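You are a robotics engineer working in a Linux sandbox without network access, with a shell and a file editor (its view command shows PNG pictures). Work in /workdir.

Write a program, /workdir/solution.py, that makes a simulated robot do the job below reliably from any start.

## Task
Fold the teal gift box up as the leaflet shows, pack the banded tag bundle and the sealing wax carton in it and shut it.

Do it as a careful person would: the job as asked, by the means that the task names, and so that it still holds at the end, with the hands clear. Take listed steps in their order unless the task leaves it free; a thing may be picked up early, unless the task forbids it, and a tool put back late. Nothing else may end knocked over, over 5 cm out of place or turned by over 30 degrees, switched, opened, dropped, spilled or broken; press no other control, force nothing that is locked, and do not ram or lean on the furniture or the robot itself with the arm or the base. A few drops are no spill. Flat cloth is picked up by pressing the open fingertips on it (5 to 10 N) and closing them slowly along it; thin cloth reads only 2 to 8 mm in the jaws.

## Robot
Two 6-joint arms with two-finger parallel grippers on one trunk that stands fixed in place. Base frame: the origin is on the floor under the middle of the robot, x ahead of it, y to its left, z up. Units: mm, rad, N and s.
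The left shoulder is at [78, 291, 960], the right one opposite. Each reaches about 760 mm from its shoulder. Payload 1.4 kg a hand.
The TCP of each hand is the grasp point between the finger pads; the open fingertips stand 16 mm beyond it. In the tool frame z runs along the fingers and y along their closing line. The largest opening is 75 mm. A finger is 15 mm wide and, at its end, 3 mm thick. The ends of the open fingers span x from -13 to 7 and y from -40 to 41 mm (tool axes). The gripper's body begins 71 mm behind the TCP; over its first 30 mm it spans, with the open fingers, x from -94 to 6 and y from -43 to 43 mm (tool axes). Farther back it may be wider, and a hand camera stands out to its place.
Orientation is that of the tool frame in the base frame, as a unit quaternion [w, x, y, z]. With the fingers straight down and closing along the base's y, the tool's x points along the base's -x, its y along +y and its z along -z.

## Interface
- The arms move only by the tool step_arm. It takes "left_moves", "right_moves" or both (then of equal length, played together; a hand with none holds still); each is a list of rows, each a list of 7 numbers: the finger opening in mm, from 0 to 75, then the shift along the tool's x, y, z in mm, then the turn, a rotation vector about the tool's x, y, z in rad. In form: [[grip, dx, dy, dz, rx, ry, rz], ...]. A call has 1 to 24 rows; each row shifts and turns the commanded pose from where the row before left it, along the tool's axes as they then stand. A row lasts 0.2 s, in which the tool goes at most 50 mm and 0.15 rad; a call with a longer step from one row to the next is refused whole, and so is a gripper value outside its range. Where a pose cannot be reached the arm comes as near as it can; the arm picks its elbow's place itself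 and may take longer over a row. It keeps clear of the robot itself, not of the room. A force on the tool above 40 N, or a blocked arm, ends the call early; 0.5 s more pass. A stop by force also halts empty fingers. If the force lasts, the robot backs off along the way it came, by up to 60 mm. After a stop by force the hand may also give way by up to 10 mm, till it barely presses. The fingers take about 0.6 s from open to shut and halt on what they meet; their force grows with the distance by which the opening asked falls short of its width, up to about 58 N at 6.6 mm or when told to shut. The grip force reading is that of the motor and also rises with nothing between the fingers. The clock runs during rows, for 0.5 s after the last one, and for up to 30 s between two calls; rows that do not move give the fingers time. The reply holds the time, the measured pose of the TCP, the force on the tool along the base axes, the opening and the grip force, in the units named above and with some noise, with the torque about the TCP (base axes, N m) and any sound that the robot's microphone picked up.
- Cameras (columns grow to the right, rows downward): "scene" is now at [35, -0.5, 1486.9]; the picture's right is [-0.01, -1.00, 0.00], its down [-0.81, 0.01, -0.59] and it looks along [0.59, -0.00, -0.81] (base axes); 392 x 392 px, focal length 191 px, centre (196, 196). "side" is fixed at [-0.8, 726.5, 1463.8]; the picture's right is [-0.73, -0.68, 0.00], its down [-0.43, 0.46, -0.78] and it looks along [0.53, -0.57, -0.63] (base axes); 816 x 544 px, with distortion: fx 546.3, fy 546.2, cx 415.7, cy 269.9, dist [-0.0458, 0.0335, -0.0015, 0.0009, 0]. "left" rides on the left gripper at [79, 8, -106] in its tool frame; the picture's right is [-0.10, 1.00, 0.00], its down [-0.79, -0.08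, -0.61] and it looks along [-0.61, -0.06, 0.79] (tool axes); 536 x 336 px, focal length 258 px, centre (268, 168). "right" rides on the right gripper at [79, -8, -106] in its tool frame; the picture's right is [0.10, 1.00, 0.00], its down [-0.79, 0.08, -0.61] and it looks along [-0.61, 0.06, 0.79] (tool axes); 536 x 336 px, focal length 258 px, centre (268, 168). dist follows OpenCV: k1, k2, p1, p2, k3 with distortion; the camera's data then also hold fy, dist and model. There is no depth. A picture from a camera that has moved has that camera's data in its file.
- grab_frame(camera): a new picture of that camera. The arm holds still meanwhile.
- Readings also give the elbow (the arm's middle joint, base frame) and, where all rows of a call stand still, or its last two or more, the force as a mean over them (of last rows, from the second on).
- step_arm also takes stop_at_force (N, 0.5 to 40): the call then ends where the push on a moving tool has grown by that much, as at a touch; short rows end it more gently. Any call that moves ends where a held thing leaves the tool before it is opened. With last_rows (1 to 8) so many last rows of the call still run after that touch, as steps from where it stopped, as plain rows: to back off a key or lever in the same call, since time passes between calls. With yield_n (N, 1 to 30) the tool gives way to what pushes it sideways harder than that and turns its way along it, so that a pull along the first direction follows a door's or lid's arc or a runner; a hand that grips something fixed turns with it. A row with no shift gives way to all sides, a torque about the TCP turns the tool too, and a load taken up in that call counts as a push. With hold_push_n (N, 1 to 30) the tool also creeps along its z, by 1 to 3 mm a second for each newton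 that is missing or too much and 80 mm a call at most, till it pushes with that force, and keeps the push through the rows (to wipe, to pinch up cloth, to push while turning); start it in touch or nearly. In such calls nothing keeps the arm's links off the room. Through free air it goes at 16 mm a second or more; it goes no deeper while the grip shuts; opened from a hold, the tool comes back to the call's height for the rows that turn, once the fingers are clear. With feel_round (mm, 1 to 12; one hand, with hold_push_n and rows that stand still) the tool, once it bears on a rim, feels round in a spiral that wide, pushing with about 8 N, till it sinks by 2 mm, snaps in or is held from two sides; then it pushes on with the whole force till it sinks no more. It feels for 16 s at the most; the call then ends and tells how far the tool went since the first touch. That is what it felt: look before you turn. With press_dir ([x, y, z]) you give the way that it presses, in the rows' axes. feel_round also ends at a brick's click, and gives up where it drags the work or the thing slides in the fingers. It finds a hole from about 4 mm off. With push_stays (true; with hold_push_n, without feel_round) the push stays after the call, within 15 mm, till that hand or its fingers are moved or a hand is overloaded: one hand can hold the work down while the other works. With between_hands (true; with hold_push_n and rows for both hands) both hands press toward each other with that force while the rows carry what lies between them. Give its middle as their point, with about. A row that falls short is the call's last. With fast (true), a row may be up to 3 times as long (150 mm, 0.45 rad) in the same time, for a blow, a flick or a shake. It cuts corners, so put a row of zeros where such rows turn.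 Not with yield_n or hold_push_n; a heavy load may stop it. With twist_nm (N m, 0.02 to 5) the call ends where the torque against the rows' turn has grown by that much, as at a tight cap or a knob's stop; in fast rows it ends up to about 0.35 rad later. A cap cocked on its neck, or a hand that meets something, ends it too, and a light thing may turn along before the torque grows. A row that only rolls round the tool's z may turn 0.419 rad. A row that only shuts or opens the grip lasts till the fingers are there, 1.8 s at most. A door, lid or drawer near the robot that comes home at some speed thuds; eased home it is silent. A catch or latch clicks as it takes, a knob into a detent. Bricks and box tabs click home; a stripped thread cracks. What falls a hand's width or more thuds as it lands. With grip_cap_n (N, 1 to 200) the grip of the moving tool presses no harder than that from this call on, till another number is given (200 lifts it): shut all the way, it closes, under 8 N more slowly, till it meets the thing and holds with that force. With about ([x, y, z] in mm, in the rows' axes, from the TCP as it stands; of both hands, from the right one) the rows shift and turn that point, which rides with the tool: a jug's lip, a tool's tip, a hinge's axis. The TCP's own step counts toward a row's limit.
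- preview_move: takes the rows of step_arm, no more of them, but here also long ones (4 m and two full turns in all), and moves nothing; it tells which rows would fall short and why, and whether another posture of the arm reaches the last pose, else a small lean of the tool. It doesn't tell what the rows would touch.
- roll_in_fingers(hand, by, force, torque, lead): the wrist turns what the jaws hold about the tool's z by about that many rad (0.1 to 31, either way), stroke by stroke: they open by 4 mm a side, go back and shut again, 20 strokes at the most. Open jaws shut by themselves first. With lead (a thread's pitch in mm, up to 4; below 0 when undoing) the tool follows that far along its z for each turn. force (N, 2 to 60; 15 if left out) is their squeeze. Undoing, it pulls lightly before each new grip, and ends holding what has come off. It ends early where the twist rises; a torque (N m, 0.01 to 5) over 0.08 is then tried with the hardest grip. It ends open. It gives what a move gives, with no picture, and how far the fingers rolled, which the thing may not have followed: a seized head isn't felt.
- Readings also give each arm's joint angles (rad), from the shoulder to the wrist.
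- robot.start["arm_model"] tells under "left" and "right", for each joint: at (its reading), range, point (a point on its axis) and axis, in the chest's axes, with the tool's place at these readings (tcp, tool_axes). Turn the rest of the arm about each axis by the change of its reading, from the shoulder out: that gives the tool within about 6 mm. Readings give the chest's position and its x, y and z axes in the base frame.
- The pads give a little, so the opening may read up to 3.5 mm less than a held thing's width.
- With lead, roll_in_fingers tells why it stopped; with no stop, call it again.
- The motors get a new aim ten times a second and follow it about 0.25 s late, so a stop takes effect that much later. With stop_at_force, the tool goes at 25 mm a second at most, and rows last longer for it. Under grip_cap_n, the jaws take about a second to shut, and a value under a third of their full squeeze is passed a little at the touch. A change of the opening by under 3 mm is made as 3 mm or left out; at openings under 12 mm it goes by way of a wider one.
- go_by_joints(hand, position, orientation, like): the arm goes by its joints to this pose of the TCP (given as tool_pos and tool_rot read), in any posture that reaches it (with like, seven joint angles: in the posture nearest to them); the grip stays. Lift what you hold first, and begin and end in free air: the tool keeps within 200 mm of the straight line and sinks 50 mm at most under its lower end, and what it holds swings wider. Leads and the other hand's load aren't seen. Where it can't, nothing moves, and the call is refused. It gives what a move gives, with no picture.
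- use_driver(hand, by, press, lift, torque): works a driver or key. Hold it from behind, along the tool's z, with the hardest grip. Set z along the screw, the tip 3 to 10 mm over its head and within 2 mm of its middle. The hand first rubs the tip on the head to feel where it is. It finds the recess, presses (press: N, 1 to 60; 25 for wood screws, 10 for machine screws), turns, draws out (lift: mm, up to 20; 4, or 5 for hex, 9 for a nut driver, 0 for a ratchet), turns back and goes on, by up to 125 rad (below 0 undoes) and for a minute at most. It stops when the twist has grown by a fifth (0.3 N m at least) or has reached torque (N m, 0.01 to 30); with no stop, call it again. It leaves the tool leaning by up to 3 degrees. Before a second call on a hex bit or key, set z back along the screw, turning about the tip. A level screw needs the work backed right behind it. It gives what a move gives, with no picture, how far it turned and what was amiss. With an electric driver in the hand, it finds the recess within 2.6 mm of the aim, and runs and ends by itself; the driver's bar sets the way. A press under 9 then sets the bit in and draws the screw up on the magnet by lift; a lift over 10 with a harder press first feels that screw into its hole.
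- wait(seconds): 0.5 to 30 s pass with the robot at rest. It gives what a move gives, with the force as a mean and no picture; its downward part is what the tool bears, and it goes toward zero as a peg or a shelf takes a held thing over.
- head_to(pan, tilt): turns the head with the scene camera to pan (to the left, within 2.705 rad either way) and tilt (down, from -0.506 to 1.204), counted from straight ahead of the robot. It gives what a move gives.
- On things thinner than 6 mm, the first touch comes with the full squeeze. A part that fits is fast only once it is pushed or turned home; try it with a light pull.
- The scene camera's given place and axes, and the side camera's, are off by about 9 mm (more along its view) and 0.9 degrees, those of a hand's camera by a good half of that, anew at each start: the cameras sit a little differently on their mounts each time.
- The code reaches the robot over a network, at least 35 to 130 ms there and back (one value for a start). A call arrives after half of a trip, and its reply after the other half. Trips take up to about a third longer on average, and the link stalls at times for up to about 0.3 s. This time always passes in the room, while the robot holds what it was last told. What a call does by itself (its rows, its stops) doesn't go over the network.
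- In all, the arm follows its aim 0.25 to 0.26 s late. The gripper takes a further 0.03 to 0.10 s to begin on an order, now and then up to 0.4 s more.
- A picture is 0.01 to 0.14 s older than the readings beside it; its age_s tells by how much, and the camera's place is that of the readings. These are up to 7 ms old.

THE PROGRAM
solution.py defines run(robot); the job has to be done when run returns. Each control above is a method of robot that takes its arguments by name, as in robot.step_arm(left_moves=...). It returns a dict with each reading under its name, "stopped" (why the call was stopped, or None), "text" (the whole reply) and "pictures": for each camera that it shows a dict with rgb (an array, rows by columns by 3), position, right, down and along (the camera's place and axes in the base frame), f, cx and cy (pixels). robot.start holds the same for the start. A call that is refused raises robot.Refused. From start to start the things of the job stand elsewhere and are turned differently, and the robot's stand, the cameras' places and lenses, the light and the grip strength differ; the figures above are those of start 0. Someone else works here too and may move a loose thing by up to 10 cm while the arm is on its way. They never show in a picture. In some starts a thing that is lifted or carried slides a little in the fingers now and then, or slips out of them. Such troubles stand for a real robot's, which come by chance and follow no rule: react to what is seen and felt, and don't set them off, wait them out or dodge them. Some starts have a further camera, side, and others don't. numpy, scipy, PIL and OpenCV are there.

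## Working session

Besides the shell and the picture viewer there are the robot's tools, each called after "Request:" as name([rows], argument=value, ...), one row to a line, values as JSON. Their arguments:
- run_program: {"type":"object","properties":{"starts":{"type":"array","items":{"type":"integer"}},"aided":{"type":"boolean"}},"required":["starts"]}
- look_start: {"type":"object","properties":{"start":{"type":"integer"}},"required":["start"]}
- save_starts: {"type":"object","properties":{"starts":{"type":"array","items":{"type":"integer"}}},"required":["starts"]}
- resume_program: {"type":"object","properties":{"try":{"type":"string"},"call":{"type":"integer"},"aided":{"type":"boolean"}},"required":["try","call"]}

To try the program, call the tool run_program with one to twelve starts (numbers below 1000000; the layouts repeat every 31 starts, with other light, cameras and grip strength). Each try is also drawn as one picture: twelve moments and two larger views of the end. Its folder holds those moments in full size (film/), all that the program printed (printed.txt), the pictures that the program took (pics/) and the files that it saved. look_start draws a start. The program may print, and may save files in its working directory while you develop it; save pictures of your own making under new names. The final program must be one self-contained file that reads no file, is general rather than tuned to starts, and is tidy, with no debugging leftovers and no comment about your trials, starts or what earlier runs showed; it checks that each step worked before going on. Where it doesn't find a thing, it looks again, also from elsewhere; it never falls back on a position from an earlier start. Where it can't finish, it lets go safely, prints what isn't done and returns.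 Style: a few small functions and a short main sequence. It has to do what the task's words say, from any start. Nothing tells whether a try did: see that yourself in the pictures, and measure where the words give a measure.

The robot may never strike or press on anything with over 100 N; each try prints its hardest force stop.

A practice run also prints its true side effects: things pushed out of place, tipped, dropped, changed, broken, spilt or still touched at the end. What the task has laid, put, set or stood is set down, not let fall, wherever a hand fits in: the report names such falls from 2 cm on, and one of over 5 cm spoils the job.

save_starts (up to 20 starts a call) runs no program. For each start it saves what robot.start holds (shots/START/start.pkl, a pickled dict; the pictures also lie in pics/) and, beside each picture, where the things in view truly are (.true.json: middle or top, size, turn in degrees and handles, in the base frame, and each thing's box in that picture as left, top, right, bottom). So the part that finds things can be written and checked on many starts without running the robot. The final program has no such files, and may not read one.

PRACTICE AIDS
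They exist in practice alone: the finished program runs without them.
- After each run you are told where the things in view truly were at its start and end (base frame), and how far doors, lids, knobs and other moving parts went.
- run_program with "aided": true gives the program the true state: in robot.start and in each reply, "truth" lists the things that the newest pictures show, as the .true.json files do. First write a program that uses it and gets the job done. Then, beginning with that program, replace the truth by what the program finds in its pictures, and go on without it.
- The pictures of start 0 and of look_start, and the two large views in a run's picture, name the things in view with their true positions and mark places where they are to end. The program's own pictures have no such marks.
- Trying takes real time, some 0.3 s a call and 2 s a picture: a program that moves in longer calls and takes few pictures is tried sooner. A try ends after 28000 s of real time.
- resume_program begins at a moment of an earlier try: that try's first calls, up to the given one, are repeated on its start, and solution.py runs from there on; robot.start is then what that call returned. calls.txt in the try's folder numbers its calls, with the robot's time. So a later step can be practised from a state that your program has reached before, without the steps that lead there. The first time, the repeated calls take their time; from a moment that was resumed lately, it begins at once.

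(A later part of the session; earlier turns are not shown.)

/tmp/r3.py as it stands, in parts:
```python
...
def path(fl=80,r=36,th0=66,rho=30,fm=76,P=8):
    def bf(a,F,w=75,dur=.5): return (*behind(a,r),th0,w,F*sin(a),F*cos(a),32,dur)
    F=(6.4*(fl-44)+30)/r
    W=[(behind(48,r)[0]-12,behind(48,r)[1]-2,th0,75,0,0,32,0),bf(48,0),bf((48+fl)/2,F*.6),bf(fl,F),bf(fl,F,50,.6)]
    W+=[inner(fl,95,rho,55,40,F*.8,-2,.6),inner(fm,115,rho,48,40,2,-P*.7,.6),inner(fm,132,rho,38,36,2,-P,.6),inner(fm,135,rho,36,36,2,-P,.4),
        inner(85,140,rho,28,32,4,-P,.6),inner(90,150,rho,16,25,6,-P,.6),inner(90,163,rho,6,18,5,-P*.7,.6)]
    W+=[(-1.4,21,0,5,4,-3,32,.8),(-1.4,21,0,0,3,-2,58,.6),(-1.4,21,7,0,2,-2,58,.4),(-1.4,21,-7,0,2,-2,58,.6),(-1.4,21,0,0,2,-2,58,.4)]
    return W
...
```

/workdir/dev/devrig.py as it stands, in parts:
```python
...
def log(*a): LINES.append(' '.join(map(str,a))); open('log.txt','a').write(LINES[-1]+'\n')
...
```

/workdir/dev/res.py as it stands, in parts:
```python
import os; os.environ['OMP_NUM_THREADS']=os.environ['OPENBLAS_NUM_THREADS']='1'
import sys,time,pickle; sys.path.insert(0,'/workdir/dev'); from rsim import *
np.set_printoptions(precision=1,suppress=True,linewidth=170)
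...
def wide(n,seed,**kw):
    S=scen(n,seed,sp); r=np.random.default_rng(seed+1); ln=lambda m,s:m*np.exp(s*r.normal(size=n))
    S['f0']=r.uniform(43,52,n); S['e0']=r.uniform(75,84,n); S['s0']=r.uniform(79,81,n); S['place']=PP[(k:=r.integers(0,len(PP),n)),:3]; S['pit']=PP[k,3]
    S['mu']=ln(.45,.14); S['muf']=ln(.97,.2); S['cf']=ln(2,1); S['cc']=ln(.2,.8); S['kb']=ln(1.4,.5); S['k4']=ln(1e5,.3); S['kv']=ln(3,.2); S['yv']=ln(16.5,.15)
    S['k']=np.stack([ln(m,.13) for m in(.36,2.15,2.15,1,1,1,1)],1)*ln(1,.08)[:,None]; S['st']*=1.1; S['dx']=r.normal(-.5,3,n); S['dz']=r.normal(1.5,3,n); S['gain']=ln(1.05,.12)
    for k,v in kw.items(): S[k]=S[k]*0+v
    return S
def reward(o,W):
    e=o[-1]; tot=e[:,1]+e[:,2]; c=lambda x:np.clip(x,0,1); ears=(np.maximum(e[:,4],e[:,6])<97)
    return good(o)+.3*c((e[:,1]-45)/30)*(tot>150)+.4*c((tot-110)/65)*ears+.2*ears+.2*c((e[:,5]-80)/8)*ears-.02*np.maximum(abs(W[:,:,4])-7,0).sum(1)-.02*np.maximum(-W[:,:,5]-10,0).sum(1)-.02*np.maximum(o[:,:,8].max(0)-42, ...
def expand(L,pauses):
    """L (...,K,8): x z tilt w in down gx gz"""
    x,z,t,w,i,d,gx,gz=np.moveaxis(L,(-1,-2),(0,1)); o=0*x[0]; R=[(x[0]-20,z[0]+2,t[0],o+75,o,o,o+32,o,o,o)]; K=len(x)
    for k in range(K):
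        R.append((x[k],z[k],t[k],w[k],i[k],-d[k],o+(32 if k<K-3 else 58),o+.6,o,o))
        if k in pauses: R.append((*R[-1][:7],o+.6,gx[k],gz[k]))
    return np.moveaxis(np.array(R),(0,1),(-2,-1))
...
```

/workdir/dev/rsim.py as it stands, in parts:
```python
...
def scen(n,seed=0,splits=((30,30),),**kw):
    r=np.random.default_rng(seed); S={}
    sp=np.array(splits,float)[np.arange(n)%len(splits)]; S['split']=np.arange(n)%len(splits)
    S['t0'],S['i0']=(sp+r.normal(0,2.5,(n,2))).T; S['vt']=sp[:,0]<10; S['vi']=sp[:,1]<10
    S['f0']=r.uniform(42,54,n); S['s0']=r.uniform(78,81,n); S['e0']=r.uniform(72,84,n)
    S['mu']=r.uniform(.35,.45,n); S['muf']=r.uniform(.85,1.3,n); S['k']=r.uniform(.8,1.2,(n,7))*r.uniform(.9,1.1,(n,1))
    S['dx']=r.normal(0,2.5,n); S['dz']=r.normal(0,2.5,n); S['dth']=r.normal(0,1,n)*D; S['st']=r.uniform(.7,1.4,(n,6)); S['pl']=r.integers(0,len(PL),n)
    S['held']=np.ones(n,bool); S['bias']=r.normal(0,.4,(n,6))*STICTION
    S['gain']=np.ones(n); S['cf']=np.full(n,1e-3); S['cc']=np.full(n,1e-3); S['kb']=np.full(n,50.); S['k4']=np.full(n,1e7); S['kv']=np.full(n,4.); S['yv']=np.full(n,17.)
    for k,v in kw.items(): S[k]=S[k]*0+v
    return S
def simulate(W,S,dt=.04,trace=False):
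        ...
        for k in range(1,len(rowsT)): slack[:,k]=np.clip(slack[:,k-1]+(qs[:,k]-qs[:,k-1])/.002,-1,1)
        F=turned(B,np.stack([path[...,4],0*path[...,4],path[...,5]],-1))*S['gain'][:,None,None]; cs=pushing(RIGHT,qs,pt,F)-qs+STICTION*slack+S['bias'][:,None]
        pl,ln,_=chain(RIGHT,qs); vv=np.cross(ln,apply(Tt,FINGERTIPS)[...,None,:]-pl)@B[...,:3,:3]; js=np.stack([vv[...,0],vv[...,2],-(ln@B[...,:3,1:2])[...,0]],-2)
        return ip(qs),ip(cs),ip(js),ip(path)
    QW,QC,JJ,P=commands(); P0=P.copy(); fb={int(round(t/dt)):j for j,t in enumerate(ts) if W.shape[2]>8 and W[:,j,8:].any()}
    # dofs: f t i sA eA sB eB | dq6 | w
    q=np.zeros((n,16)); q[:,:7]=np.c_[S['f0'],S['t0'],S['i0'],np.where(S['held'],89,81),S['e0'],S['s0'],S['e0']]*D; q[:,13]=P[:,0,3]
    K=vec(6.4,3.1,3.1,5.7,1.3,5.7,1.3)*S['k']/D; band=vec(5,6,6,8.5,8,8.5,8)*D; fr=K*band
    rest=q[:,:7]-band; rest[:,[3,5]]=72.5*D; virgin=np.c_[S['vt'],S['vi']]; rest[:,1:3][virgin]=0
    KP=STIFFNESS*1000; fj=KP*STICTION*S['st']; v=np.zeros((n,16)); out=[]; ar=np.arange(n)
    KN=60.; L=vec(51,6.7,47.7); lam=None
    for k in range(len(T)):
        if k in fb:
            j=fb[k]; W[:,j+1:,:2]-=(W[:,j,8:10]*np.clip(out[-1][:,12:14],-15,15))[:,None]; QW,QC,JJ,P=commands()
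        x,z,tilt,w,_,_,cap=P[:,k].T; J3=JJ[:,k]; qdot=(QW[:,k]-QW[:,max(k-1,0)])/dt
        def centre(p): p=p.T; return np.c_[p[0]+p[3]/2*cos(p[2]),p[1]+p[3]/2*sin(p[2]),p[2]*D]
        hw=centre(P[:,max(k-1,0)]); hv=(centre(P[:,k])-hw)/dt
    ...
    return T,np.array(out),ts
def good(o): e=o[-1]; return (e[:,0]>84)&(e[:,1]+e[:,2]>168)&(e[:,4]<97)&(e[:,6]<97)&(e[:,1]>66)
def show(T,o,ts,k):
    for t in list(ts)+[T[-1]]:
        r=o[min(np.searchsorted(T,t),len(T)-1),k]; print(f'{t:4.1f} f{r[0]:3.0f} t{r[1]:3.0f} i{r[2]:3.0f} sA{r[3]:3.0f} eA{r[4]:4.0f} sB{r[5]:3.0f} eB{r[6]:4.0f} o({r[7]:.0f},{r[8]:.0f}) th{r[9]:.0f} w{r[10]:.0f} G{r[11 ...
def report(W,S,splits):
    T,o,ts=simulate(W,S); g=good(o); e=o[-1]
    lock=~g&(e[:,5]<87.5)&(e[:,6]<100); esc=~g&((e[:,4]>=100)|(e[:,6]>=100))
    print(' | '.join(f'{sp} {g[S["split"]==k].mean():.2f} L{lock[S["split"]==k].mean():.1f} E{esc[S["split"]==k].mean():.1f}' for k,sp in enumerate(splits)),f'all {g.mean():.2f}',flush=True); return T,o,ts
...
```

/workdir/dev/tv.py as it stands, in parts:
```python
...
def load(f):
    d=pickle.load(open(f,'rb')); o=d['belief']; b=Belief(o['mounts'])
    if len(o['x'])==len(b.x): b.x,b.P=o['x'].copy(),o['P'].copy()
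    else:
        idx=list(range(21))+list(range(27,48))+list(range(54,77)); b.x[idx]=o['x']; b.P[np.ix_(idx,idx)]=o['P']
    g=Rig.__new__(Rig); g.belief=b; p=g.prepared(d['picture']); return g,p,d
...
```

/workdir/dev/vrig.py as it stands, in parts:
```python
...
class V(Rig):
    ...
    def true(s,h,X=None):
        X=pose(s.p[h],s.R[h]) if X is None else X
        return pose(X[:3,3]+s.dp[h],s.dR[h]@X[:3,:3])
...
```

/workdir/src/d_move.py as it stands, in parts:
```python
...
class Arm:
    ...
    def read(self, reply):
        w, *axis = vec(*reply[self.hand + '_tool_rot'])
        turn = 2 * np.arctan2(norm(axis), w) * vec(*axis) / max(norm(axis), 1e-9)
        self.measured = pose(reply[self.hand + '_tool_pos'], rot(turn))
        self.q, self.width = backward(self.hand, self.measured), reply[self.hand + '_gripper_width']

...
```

```bash
cd /workdir; cat > /tmp/r6.py <<'E'
import sys; sys.path.insert(0,'/workdir/dev'); import res; from res import *
L,ps,top=pickle.load(open(f'/tmp/es_{sys.argv[1]}.pkl','rb')); W=expand(L,ps)
res.sp=sp=((22,76),(76,20),(50,42),(55,55),(65,50),(76,40),(40,76),(30,30),(65,65))
S=wide(270,1); T,o,ts=report(W,S,sp)
for k in range(len(sp)):
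    bad=np.where((S['split']==k)&~good(o))[0]; print(sp[k],' | '.join('f{:.0f} t{:.0f} i{:.0f} s{:.0f} e{:.0f} z{:.0f} w{:.0f}'.format(*o[-1,j,[0,1,2,5,6,8,10]]) for j in bad[:4]))
if sys.argv[1]=='a': show(T,o,ts,2)
for e0 in (60,88): print(e0,end=' '); report(W,wide(270,1,e0=e0),sp)
E
(python3 /tmp/r6.py a > /tmp/a.txt & python3 /tmp/r6.py c > /tmp/c.txt; wait); cat /tmp/a.txt /tmp/c.txt
```

```text
(22, 76) 0.13 L0.4 E0.0 | (76, 20) 0.57 L0.4 E0.0 | (50, 42) 0.90 L0.1 E0.0 | (55, 55) 0.77 L0.2 E0.0 | (65, 50) 0.87 L0.1 E0.0 | (76, 40) 0.77 L0.1 E0.0 | (40, 76) 0.40 L0.0 E0.0 | (30, 30) 0.87 L0.1 E0.0 | (65, 65) 0.63 L0.3 E0.0 all 0.66
(22, 76) f91 t51 i129 s88 e90 z-3 w7 | f91 t57 i123 s88 e90 z11 w7 | f90 t64 i117 s88 e90 z16 w9 | f91 t65 i116 s88 e90 z16 w8
(76, 20) f85 t85 i38 s90 e89 z19 w2 | f86 t77 i21 s87 e89 z53 w0 | f57 t74 i20 s84 e83 z45 w0 | f70 t77 i21 s85 e86 z50 w0
(50, 42) f85 t52 i38 s82 e88 z57 w0 | f50 t58 i57 s87 e84 z36 w2 | f72 t32 i47 s81 e85 z-0 w2
(55, 55) f73 t32 i56 s81 e86 z2 w2 | f85 t55 i52 s84 e89 z56 w0 | f85 t65 i68 s88 e89 z8 w2 | f89 t56 i52 s85 e93 z56 w0
(65, 50) f84 t60 i51 s85 e89 z56 w0 | f90 t67 i42 s86 e95 z55 w0 | f83 t62 i44 s85 e88 z56 w0 | f92 t39 i46 s81 e97 z15 w5
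(76, 40) f85 t75 i40 s88 e89 z52 w0 | f82 t72 i38 s87 e89 z25 w0 | f85 t77 i36 s88 e89 z54 w0 | f87 t74 i35 s88 e89 z54 w0
(40, 76) f90 t64 i117 s88 e90 z-3 w7 | f91 t65 i116 s89 e90 z-4 w8 | f91 t62 i119 s88 e90 z4 w8 | f90 t58 i123 s88 e90 z-57 w7
(30, 30) f95 t20 i53 s88 e96 z7 w3 | f81 t14 i6 s73 e86 z1 w3 | f55 t30 i17 s76 e78 z46 w3 | f79 t23 i47 s81 e87 z-2 w2
(65, 65) f87 t69 i60 s87 e89 z55 w0 | f86 t67 i55 s87 e89 z55 w0 | f87 t75 i56 s88 e89 z54 w0 | f86 t66 i55 s87 e89 z55 w0
 0.0 f 46 t 52 i 43 sA 88 eA  84 sB 81 eB  82 o(-44,24) th62 w75 G-0
 0.6 f 46 t 52 i 43 sA 88 eA  84 sB 81 eB  82 o(-27,23) th62 w75 G-0
 1.2 f 63 t 52 i 43 sA 88 eA  87 sB 80 eB  83 o(-17,29) th62 w74 G2
 1.8 f 75 t 50 i 42 sA 88 eA  88 sB 79 eB  86 o(-10,33) th62 w67 G8
 2.4 f 81 t 48 i 41 sA 88 eA  89 sB 79 eB  94 o(-6,34) th61 w55 G12
 3.0 f 82 t 48 i 41 sA 89 eA  89 sB 79 eB  95 o(-6,33) th50 w56 G-1
 3.6 f 76 t 49 i 41 sA 89 eA  88 sB 79 eB  86 o(-8,27) th44 w55 G2
 4.2 f 80 t 47 i 47 sA 89 eA  89 sB 79 eB  91 o(-6,30) th40 w48 G23
 4.8 f 91 t 46 i 48 sA 89 eA  90 sB 82 eB 108 o(0,33) th29 w42 G21
 5.4 f 91 t 45 i 47 sA 89 eA  90 sB 82 eB 108 o(-0,35) th28 w40 G6
 6.0 f 92 t 46 i 51 sA 89 eA  91 sB 83 eB 109 o(0,44) th11 w37 G16
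 6.6 f 91 t 62 i 54 sA 89 eA  90 sB 86 eB  95 o(-0,45) th-0 w30 G17
 7.2 f 91 t 65 i 63 sA 89 eA  90 sB 86 eB  95 o(-0,39) th2 w26 G16
 7.8 f 88 t 85 i 80 sA 89 eA  89 sB 89 eB  89 o(-2,34) th15 w13 G32
 8.4 f 88 t 85 i 80 sA 89 eA  89 sB 89 eB  89 o(-2,33) th16 w13 G32
 9.0 f 88 t 86 i 80 sA 89 eA  89 sB 89 eB  89 o(-1,33) th16 w12 G58
 9.6 f 88 t 86 i 83 sA 89 eA  89 sB 89 eB  89 o(-1,34) th6 w10 G58
10.2 f 91 t 78 i100 sA 89 eA  91 sB 89 eB  91 o(-1,34) th-4 w9 G58
10.5 f 91 t 78 i101 sA 89 eA  91 sB 89 eB  91 o(-1,34) th-4 w9 G58
60 (22, 76) 0.10 L0.4 E0.0 | (76, 20) 0.40 L0.5 E0.0 | (50, 42) 0.97 L0.0 E0.0 | (55, 55) 0.83 L0.1 E0.0 | (65, 50) 0.70 L0.3 E0.0 | (76, 40) 0.57 L0.3 E0.0 | (40, 76) 0.37 L0.1 E0.0 | (30, 30) 0.40 L0.5 E0.0 | (65, 65) 0.60 L0.3 E0.0 all 0.55
88 (22, 76) 0.10 L0.4 E0.0 | (76, 20) 0.57 L0.4 E0.0 | (50, 42) 0.93 L0.1 E0.0 | (55, 55) 0.83 L0.2 E0.0 | (65, 50) 0.83 L0.2 E0.0 | (76, 40) 0.77 L0.2 E0.0 | (40, 76) 0.33 L0.1 E0.0 | (30, 30) 0.93 L0.1 E0.0 | (65, 65) 0.70 L0.3 E0.0 all 0.67
(22, 76) 0.03 L0.3 E0.0 | (76, 20) 0.67 L0.2 E0.0 | (50, 42) 0.87 L0.1 E0.0 | (55, 55) 0.87 L0.1 E0.0 | (65, 50) 0.70 L0.3 E0.0 | (76, 40) 0.77 L0.1 E0.0 | (40, 76) 0.37 L0.1 E0.0 | (30, 30) 0.07 L0.9 E0.0 | (65, 65) 0.63 L0.3 E0.0 all 0.55
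(22, 76) f91 t54 i126 s88 e90 z15 w7 | f90 t53 i126 s88 e90 z21 w7 | f91 t59 i121 s88 e90 z18 w9 | f91 t65 i116 s88 e90 z17 w9
(76, 20) f5 t77 i18 s81 e81 z4 w0 | f13 t72 i17 s82 e81 z26 w0 | f80 t74 i25 s86 e88 z55 w0 | f10 t76 i18 s81 e83 z9 w0
(50, 42) f11 t55 i40 s81 e82 z26 w0 | f29 t60 i46 s84 e81 z39 w0 | f71 t58 i57 s88 e88 z29 w2 | f94 t23 i49 s88 e94 z8 w4
(55, 55) f91 t51 i50 s84 e95 z56 w0 | f86 t56 i49 s84 e89 z56 w0 | f92 t63 i57 s89 e92 z3 w2 | f94 t28 i55 s88 e94 z3 w4
(65, 50) f90 t64 i50 s86 e95 z54 w0 | f90 t61 i48 s85 e94 z53 w0 | f86 t66 i50 s86 e89 z54 w0 | f91 t66 i50 s86 e95 z55 w1
(76, 40) f90 t68 i32 s86 e96 z55 w0 | f90 t69 i35 s87 e98 z54 w0 | f90 t87 i45 s89 e93 z41 w0 | f92 t39 i41 s81 e98 z11 w5
(40, 76) f91 t61 i120 s88 e90 z8 w8 | f90 t60 i121 s88 e90 z-15 w7 | f90 t61 i119 s88 e90 z17 w7 | f92 t56 i120 s88 e92 z10 w6
(30, 30) f92 t6 i0 s74 e94 z20 w4 | f73 t24 i79 s80 e93 z27 w48 | f92 t4 i2 s76 e92 z27 w4 | f93 t6 i1 s74 e95 z16 w4
(65, 65) f78 t27 i90 s86 e88 z25 w49 | f91 t65 i58 s86 e95 z55 w1 | f91 t64 i55 s86 e95 z55 w0 | f85 t40 i106 s92 e89 z5 w36
60 (22, 76) 0.03 L0.5 E0.0 | (76, 20) 0.27 L0.7 E0.0 | (50, 42) 0.60 L0.4 E0.0 | (55, 55) 0.73 L0.2 E0.0 | (65, 50) 0.73 L0.3 E0.0 | (76, 40) 0.70 L0.3 E0.0 | (40, 76) 0.30 L0.1 E0.1 | (30, 30) 0.00 L1.0 E0.0 | (65, 65) 0.80 L0.2 E0.0 all 0.46
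88 (22, 76) 0.03 L0.3 E0.0 | (76, 20) 0.53 L0.2 E0.1 | (50, 42) 0.93 L0.0 E0.0 | (55, 55) 0.77 L0.2 E0.0 | (65, 50) 0.60 L0.4 E0.0 | (76, 40) 0.57 L0.2 E0.2 | (40, 76) 0.37 L0.1 E0.0 | (30, 30) 0.07 L0.8 E0.0 | (65, 65) 0.63 L0.3 E0.0 all 0.50
```

```bash
cd /workdir; ls runs | tr '\n' ' '; echo; cat runs/036_start12/printed.txt | cut -c1-200 | head -70; ls runs/036_start12 | head -50 | tr '\n' ' '
```

```text
003_start18 004_start18 005_start29 006_start29 007_start13 007_start22 007_start29 008_start29 009_start29 010_start29 010_start60 010_start91 011_start37 011_start6 011_start68 011_start99 012_start37 012_start6 012_start68 013_start37 014_start37 015_start37 016_start37 017_start30 018_start30 019_start30 019_start61 020_start12 021_start12 021_start43 021_start74 022_start12 022_start43 022_start74 023_start12 024_start12 025_start12 026_start12 027_start12 028_start12 029_start12 030_start12 031_start12 032_start12 033_start12 034_start12 035_start12 036_start12 037_start12 038_start12 039_start12 040_start12 041_start12 042_start12 043_start12 044_start12 045_start12 046_start12 047_start12 048_start12 049_start0 049_start12 049_start14 049_start2 049_start23 049_start3 049_start5 049_start7 050_start0 050_start12 050_start14 050_start19 050_start2 050_start23 050_start27 050_start5 050_start6 050_start9 051_start0 051_start12 051_start14 051_start19 051_start2 051_start21 051_start23 051_start25 051_start27 051_start5 051_start6 051_start9 
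far (np.float64(0.1604061599103037), 0, 0, 1)
84 187s land l e[-7 5 -4] g75 box[416 190 8]
85 190s close l e[-5 5 -2] g35 far=137 ffe=-6 fbe=-6
86 190s 2.9 
87 194s more l e[9 4 -3] g26 far=139 ffe=-9 fbe=-9
88 194s 2.9 
90 197s far=81 ffe=-0 fbe=-0 box[405 188 8]
MARK 90 
near (np.float64(0.15), 0, 0, 1)
95 205s land l e[-5 -3 -3] g74 
96 207s close l e[-4 -4 -3] g34 near=130
97 207s 0.0 
98 210s more l e[-14 -3 -3] g25 near=138 nfe=-7 nbe=-8
99 210s 5.0 
101 213s near=80 nfe=-0 nbe=-2
MARK 101 
real 141
calls.txt film.png fit083.png fit090.png fit094.png fit101.png log.pkl look083.pkl look090.pkl look094.pkl look101.pkl printed.txt solution.py state101.pkl state90.pkl 
```

```bash
cd /workdir; python3 - <<'E'
import pickle,glob
mx={}
for f in sorted(glob.glob('runs/0[2-5]*/log.pkl')):
    try: L=pickle.load(open(f,'rb'))
    except Exception as e: continue
    try: 
        m={k:max(x[4].get(k,0) for x in L if isinstance(x[4],dict)) for k in('near','far','top','inner','front','back','lid')}
        print(f.split('/')[1],{k:round(v) for k,v in m.items()})
    except Exception as e: pass
E
grep -h -A12 '== fold near$\|== fold far$' runs/051_start2/log.txt | grep -v '>' | cut -c1-120 | head -30; python3 -c "
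import json;d=json.load(open('/workdir/shots/0/pics/000_scene.true.json')) if __import__('os').path.exists('/workdir/shots/0/pics/000_scene.true.json') else None
print(d)" | cut -c1-2500
```

```text
049_start0 {'near': 134, 'far': 139, 'top': 30, 'inner': 82, 'front': 2, 'back': 1, 'lid': 0}
049_start12 {'near': 137, 'far': 140, 'top': 12, 'inner': 100, 'front': 96, 'back': 0, 'lid': 0}
049_start14 {'near': 0, 'far': 0, 'top': 0, 'inner': 0, 'front': 0, 'back': 0, 'lid': 0}
049_start2 {'near': 140, 'far': 141, 'top': 10, 'inner': 95, 'front': 2, 'back': 1, 'lid': 0}
049_start23 {'near': 138, 'far': 140, 'top': 12, 'inner': 98, 'front': 0, 'back': 0, 'lid': 0}
049_start3 {'near': 0, 'far': 0, 'top': 0, 'inner': 0, 'front': 0, 'back': 0, 'lid': 0}
049_start5 {'near': 0, 'far': 0, 'top': 0, 'inner': 0, 'front': 0, 'back': 0, 'lid': 0}
049_start7 {'near': 0, 'far': 0, 'top': 0, 'inner': 0, 'front': 0, 'back': 0, 'lid': 59}
050_start0 {'near': 140, 'far': 138, 'top': 127, 'inner': 14, 'front': 0, 'back': 0, 'lid': 0}
050_start12 {'near': 138, 'far': 133, 'top': 126, 'inner': 14, 'front': 0, 'back': 2, 'lid': 0}
050_start14 {'near': 120, 'far': 105, 'top': 14, 'inner': 106, 'front': 0, 'back': 1, 'lid': 0}
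050_start19 {'near': 140, 'far': 120, 'top': 36, 'inner': 56, 'front': 0, 'back': 0, 'lid': 0}
050_start2 {'near': 140, 'far': 141, 'top': 31, 'inner': 66, 'front': 0, 'back': 0, 'lid': 0}
050_start23 {'near': 142, 'far': 140, 'top': 19, 'inner': 130, 'front': 91, 'back': 1, 'lid': 0}
050_start27 {'near': 142, 'far': 137, 'top': 81, 'inner': 65, 'front': 0, 'back': 0, 'lid': 0}
050_start5 {'near': 140, 'far': 137, 'top': 12, 'inner': 134, 'front': 98, 'back': 1, 'lid': 0}
050_start6 {'near': 139, 'far': 141, 'top': 13, 'inner': 135, 'front': 11, 'back': 0, 'lid': 0}
050_start9 {'near': 140, 'far': 141, 'top': 34, 'inner': 63, 'front': 0, 'back': 0, 'lid': 0}
051_start0 {'near': 140, 'far': 139, 'top': 122, 'inner': 24, 'front': 29, 'back': 3, 'lid': 0}
051_start12 {'near': 140, 'far': 140, 'top': 156, 'inner': 18, 'front': 19, 'back': 0, 'lid': 0}
051_start14 {'near': 81, 'far': 25, 'top': 0, 'inner': 0, 'front': 0, 'back': 0, 'lid': 0}
051_start19 {'near': 140, 'far': 140, 'top': 157, 'inner': 13, 'front': 47, 'back': 5, 'lid': 1}
051_start2 {'near': 140, 'far': 141, 'top': 102, 'inner': 62, 'front': 91, 'back': 0, 'lid': 0}
051_start21 {'near': 139, 'far': 139, 'top': 144, 'inner': 24, 'front': 77, 'back': 0, 'lid': 0}
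051_start23 {'near': 140, 'far': 140, 'top': 14, 'inner': 152, 'front': 91, 'back': 1, 'lid': 0}
051_start25 {'near': 140, 'far': 140, 'top': 53, 'inner': 117, 'front': 91, 'back': 0, 'lid': 0}
051_start27 {'near': 141, 'far': 140, 'top': 110, 'inner': 60, 'front': 31, 'back': 4, 'lid': 0}
051_start5 {'near': 140, 'far': 140, 'top': 11, 'inner': 155, 'front': 91, 'back': 0, 'lid': 0}
051_start6 {'near': 140, 'far': 141, 'top': 91, 'inner': 47, 'front': 44, 'back': 1, 'lid': 0}
051_start9 {'near': 141, 'far': 140, 'top': 94, 'inner': 104, 'front': 91, 'back': 18, 'lid': 91}
== fold far
34 45s look l 118/134 d[0 -2 1] E[4 8 1]  | 
35 48s   l above+land e[2 0 -3] g75/0 o0.30  
36 50s   l grip e[1 -0 -4] g63/9   
38 56s   l fold+free e[1 2 1] g75/0   far=22 box[391 110 20]
39 56s look l 115/128 d[7 1 -0] E[5 7 1]  | 
43 60s look l 107/124 d[2 1 0] E[4 6 1]  | 
44 64s   l above+land e[-1 4 -4] g74/0 o0.77  
45 66s   l grip e[-0 3 -4] g69/13   
47 72s   l fold+free e[-0 2 -0] g75/0   far=45
48 72s look l 106/121 d[-3 -2 0] E[5 8 1]  | 
--
== fold near
60 104s look l 77/95 d[3 -1 0] E[3 6 1]  | 
61 105s   l above+down e[1 -2 2] g40/0   
62 108s   l grip e[-2 0 -3] g2/33   far=85
63 109s   l hold e[-2 0 -3] g2/32   
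66 114s look l 78/94 d[2 1 0] E[2 9 1]  | far=82 box[427 185 38]
70 118s look l 99/107 d[-1 2 0] E[3 8 1]  | 
71 121s   l above+land e[-5 1 -2] g75/0 o0.15  
72 123s   l grip e[-4 1 -3] g65/13   
74 129s   l fold+free e[2 -1 1] g75/0   near=24 box[430 189 38]
--
== fold far
92 177s MARK fold 
93 195s   l above+down e[-0 -0 2] g40/0   
94 198s   l grip e[1 3 -0] g2/32   near=84
95 198s   l hold e[1 2 -0] g2/32   
98 204s look l 108/123 d[0 2 -0] E[3 7 2]  | near=82 box[430 111 -15]
== fold_ears
{'time_s': 0.0, 'things': [{'name': 'teal gift box', 'centre': [488.0, 198.0, 751.0], 'size': [188.0, 173.0, 3.0], 'yaw': -12.0, 'tilt': 0, 'foot_top_z': [750.0, 753.0], 'box': [124, 192, 174, 229]}, {'name': 'banded tag bundle', 'centre': [687.0, -248.0, 764.0], 'size': [90.0, 48.0, 16.0], 'yaw': 28.0, 'tilt': 0, 'foot_top_z': [756.0, 772.0], 'box': [234, 166, 251, 182]}, {'name': 'teal gift box inside', 'top': [488.0, 200.0, 753.0], 'size': [161.0, 136.0], 'yaw': -12.0}, {'name': 'sealing wax carton', 'centre': [644.0, -157.0, 764.0], 'size': [95.0, 42.0, 16.0], 'yaw': 21.0, 'tilt': 0, 'foot_top_z': [756.0, 772.0], 'box': [217, 171, 233, 189]}, {'name': 'teal gift box left front ear', 'centre': [347.0, 113.0, 751.0], 'handles': [[352.0, 89.0, 751.0]], 'moves': 'turns', 'axis': [-0.98, 0.21, 0.0], 'pivot': [353.0, 142.0, 751.0], 'now': -0.0, 'shut_open': [90.0, 0.0], 'box': [158, 230, 175, 242]}, {'name': 'teal gift box left side', 'centre': [371.0, 223.0, 751.0], 'moves': 'turns', 'axis': [0.21, 0.98, 0.0], 'pivot': [396.0, 218.0, 751.0], 'now': -0.0, 'shut_open': [90.0, 0.0], 'box': [120, 222, 162, 240]}, {'name': 'teal gift box front wall', 'centre': [464.0, 88.0, 751.0], 'moves': 'turns', 'axis': [-0.98, 0.21, 0.0], 'pivot': [469.0, 113.0, 751.0], 'now': -0.0, 'shut_open': [90.0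, 0.0], 'box': [162, 194, 185, 232]}, {'name': 'teal gift box wall top', 'centre': [458.0, 60.0, 751.0], 'moves': 'turns', 'axis': [-0.98, 0.21, 0.0], 'pivot': [459.0, 63.0, 751.0], 'now': -0.0, 'shut_open': [90.0, 0.0], 'box': [174, 197, 186, 231]}, {'name': 'teal gift box inner wall', 'centre': [452.0, 32.0, 751.0], 'handles': [[448.0, 15.0, 751.0]], 'moves': 'turns', 'axis': [-0.98, 0.21, 0.0], 'pivot': [457.0, 57.0, 751.0], 'now': 0.0, 'shut_open': [90.0, 0.0], 'box': [176, 197, 196, 233]}, {'name': 'teal gift box left back ear', 'centre': [394.0, 332.0, 751.0], 'handles': [[409.0, 352.0, 751.0]], 'moves': 'turns', 'axis': [0.98, -0.21, 0.0], 'pivot': [388.0, 305.0, 751.0], 'now': 0.0, 'shut_open': [90.0, 0.0], 'box': [116, 222, 125, 232]}, {'name': 'teal gift box back wall', 'centre': [511.0, 308.0, 751.0], 'moves': 'turns', 'axis': [0.98, -0.21, 0.0], 'pivot': [506.0, 283.0, 751.0], 'now': 0.0, 'shut_open': [90.0, 0.0], 'box': [117, 206, 132, 222]}, {'name': 'teal gift box right front ear', 'centre': [581.0, 63.0, 751.0], 'handles': [[572.0, 41.0, 751.0]], 'moves': 'turns', 'axis': [-0.98, 0.21, 0.0], 'pivot': [588.0, 91.0, 751.0], 'now': -0.0, 'shut_open': [90.0, 0.0], '
```

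```bash
cd /workdir; python3 - <<'E'
s=open('dev/rsim.py').read()
s=s.replace("rest[:,[3,5]]=72.5*D","rest[:,[3,5]]=(S['sn'][:,None]-8.5)*D; q[:,5]+=(S['sn']-81)*D")
s=s.replace("S['gain']=np.ones(n);","S['gain']=np.ones(n); S['sn']=np.full(n,81.);")
open('dev/rsim.py','w').write(s)
s=open('dev/res.py').read()
s=s.replace("(e[:,1]-45)/30)","(e[:,1]-35)/30)")
s=s.replace("    for k,v in kw.items(): S[k]=S[k]*0+v\n","    kw={**{k:float(v) for k,v in (a.split('=') for a in sys.argv if '=' in a)},**kw}\n    if 'e0' in kw: S['e0']+=kw.pop('e0')-80\n    for k,v in kw.items(): S[k]=S[k]*0+v\n")
open('dev/res.py','w').write(s)
s=open('dev/rsim.py').read()
s=s.replace("(e[:,1]>66)","(e[:,1]>50)")
open('dev/rsim.py','w').write(s)
E
cat > /tmp/r6.py <<'E'
import sys; sys.path.insert(0,'/workdir/dev'); import res; from res import *
L,ps,top=pickle.load(open(f'/tmp/es_{sys.argv[1]}.pkl','rb')); W=expand(L,ps)
for sn,e0 in ((81,80),(84,80),(86,80),(86,87),(88,80),(90,87)): print(sn,e0,end=' '); report(W,wide(210,1,e0=e0,sn=sn),sp)
E
(python3 /tmp/r6.py a > /tmp/a.txt & python3 /tmp/r6.py c > /tmp/c.txt; wait); cat /tmp/a.txt /tmp/c.txt; cp /tmp/es_c.pkl /tmp/es_d.pkl; cp /tmp/es_a.pkl /tmp/es_e.pkl; (python3 dev/res.py d 240 sn=86 > /tmp/a.txt & python3 dev/res.py e 240 sn=86 > /tmp/c.txt; wait); cat /tmp/a.txt /tmp/c.txt
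```

```text
81 80 (22, 76) 0.87 L0.1 E0.0 | (76, 20) 0.73 L0.2 E0.0 | (50, 42) 0.87 L0.1 E0.0 | (57, 32) 0.93 L0.1 E0.0 | (37, 60) 0.90 L0.1 E0.0 | (80, 6) 0.10 L0.7 E0.0 | (7, 85) 0.77 L0.2 E0.0 all 0.74
84 80 (22, 76) 0.83 L0.1 E0.0 | (76, 20) 0.73 L0.3 E0.0 | (50, 42) 0.87 L0.1 E0.0 | (57, 32) 0.97 L0.0 E0.0 | (37, 60) 0.93 L0.0 E0.0 | (80, 6) 0.33 L0.5 E0.0 | (7, 85) 0.80 L0.1 E0.0 all 0.78
86 80 (22, 76) 0.87 L0.1 E0.0 | (76, 20) 0.70 L0.3 E0.0 | (50, 42) 0.87 L0.1 E0.0 | (57, 32) 0.97 L0.0 E0.0 | (37, 60) 0.93 L0.0 E0.0 | (80, 6) 0.60 L0.3 E0.0 | (7, 85) 0.90 L0.1 E0.0 all 0.83
86 87 (22, 76) 0.83 L0.1 E0.0 | (76, 20) 0.77 L0.2 E0.0 | (50, 42) 0.80 L0.1 E0.0 | (57, 32) 0.97 L0.0 E0.0 | (37, 60) 0.93 L0.1 E0.0 | (80, 6) 0.47 L0.5 E0.0 | (7, 85) 0.90 L0.1 E0.0 all 0.81
88 80 (22, 76) 0.83 L0.2 E0.0 | (76, 20) 0.77 L0.2 E0.0 | (50, 42) 0.83 L0.0 E0.0 | (57, 32) 0.97 L0.0 E0.0 | (37, 60) 1.00 L0.0 E0.0 | (80, 6) 0.60 L0.3 E0.0 | (7, 85) 0.87 L0.1 E0.0 all 0.84
90 87 (22, 76) 0.83 L0.0 E0.0 | (76, 20) 0.67 L0.0 E0.0 | (50, 42) 0.87 L0.0 E0.0 | (57, 32) 0.97 L0.0 E0.0 | (37, 60) 0.97 L0.0 E0.0 | (80, 6) 0.53 L0.0 E0.0 | (7, 85) 0.83 L0.0 E0.0 all 0.81
81 80 (22, 76) 0.93 L0.0 E0.0 | (76, 20) 0.80 L0.1 E0.0 | (50, 42) 0.83 L0.1 E0.0 | (57, 32) 0.87 L0.0 E0.0 | (37, 60) 0.97 L0.0 E0.0 | (80, 6) 0.17 L0.5 E0.3 | (7, 85) 0.73 L0.2 E0.0 all 0.76
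84 80 (22, 76) 0.93 L0.0 E0.0 | (76, 20) 0.73 L0.1 E0.0 | (50, 42) 0.77 L0.1 E0.0 | (57, 32) 0.97 L0.0 E0.0 | (37, 60) 0.97 L0.0 E0.0 | (80, 6) 0.23 L0.4 E0.2 | (7, 85) 0.77 L0.1 E0.0 all 0.77
86 80 (22, 76) 0.93 L0.0 E0.0 | (76, 20) 0.70 L0.1 E0.0 | (50, 42) 0.90 L0.0 E0.0 | (57, 32) 0.97 L0.0 E0.0 | (37, 60) 1.00 L0.0 E0.0 | (80, 6) 0.17 L0.4 E0.2 | (7, 85) 0.80 L0.0 E0.0 all 0.78
86 87 (22, 76) 0.97 L0.0 E0.0 | (76, 20) 0.73 L0.2 E0.0 | (50, 42) 0.90 L0.1 E0.0 | (57, 32) 0.93 L0.1 E0.0 | (37, 60) 0.93 L0.1 E0.0 | (80, 6) 0.37 L0.3 E0.1 | (7, 85) 0.80 L0.1 E0.0 all 0.80
88 80 (22, 76) 0.93 L0.0 E0.0 | (76, 20) 0.70 L0.1 E0.0 | (50, 42) 0.90 L0.0 E0.0 | (57, 32) 0.97 L0.0 E0.0 | (37, 60) 0.90 L0.1 E0.0 | (80, 6) 0.37 L0.1 E0.1 | (7, 85) 0.73 L0.0 E0.0 all 0.79
90 87 (22, 76) 0.97 L0.0 E0.0 | (76, 20) 0.73 L0.0 E0.0 | (50, 42) 0.90 L0.1 E0.0 | (57, 32) 0.93 L0.0 E0.0 | (37, 60) 0.97 L0.0 E0.0 | (80, 6) 0.33 L0.0 E0.0 | (7, 85) 0.80 L0.0 E0.0 all 0.80
1 1.61 0.74; 9 1.53 0.69; 17 1.63 0.75; 25 1.73 0.81; 33 1.67 0.78; 41 1.61 0.74; 
[[-18.6  21.   47.9  75.    0.    0.    0.4   0.4]
 [ -7.2  24.2  51.2  75.    1.8  -1.6   0.4   0.4]
 [ -0.8  25.   43.2  75.    3.4  -2.    0.5   0.4]
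 [  0.6  25.   35.8  54.6   5.3  -0.4   0.4   0.4]
 [ -0.7  21.4  36.3  46.1   4.    2.8   0.6   0.6]
 [-10.   19.9  40.8  44.7   1.    6.4   0.4   0.4]
 [-16.1  20.1  37.4  41.5   1.8   8.3   0.2   0.8]
 [-14.3  20.   27.9  35.8   2.7   7.9   0.4   0.4]
 [ -8.2  19.   10.5  33.9   3.8   6.2   0.3   0.5]
 [ -3.4  21.2   3.2  29.    5.5   5.7   0.4   0.4]
 [  1.3  19.4   2.2  25.1   5.    4.4   0.4   0.4]
 [ -1.4  14.2  11.5   0.    3.3   4.2   0.4   0.3]
 [ -1.4  19.2  13.4   0.    3.    4.1   0.4   0.4]
 [ -1.4  24.6   2.5   0.    3.1   5.1   0.4   0.4]
 [ -1.4  18.9  -9.1   0.    1.2   4.8   0.4   0.4]]
(22, 76) 0.96 L0.0 E0.0 | (76, 20) 0.82 L0.1 E0.0 | (50, 42) 1.00 L0.0 E0.0 | (57, 32) 0.98 L0.0 E0.0 | (37, 60) 0.96 L0.0 E0.0 | (80, 6) 0.42 L0.2 E0.1 | (7, 85) 0.70 L0.2 E0.0 all 0.83
1 1.62 0.76; 9 1.59 0.74; 17 1.68 0.79; 25 1.72 0.81; 33 1.71 0.8; 41 1.68 0.79; 49 1.69 0.8; 
[[-18.1  21.3  62.   75.    0.    0.    0.    0. ]
 [-10.2  29.8  63.   73.8   3.6  -0.9   0.    0. ]
 [ -3.9  32.8  65.2  65.9   5.8  -2.    0.    0. ]
 [  0.6  29.4  62.4  53.6   6.9  -0.8   0.    0. ]
 [ -1.8  26.2  45.8  53.3   5.8   2.1   0.    0. ]
 [-11.5  24.8  42.   54.1   5.1   4.7   0.    0. ]
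 [-16.2  21.2  34.6  48.6   5.6   6.3   0.    0. ]
 [-15.3  17.1  19.6  41.8   4.6   7.    0.    0. ]
 [ -6.2  15.3   1.   36.    4.5   6.9   0.    0. ]
 [ -0.8  17.3  -5.4  28.5   4.6   6.5   0.    0. ]
 [ -0.3  19.4   0.7  26.4   3.6   6.1   0.    0. ]
 [ -1.4  17.1  12.7   0.    1.7   6.2   0.    0. ]
 [ -1.4  17.4  12.5   0.    0.3   3.6   0.    0. ]
 [ -1.4  19.5   2.3   0.    0.3   2.3   0.    0. ]
 [ -1.4  21.2  -8.8   0.   -0.3   2.7   0.    0. ]]
(22, 76) 0.96 L0.0 E0.0 | (76, 20) 0.80 L0.1 E0.0 | (50, 42) 1.00 L0.0 E0.0 | (57, 32) 0.96 L0.0 E0.0 | (37, 60) 1.00 L0.0 E0.0 | (80, 6) 0.46 L0.2 E0.0 | (7, 85) 0.82 L0.1 E0.0 all 0.86
```

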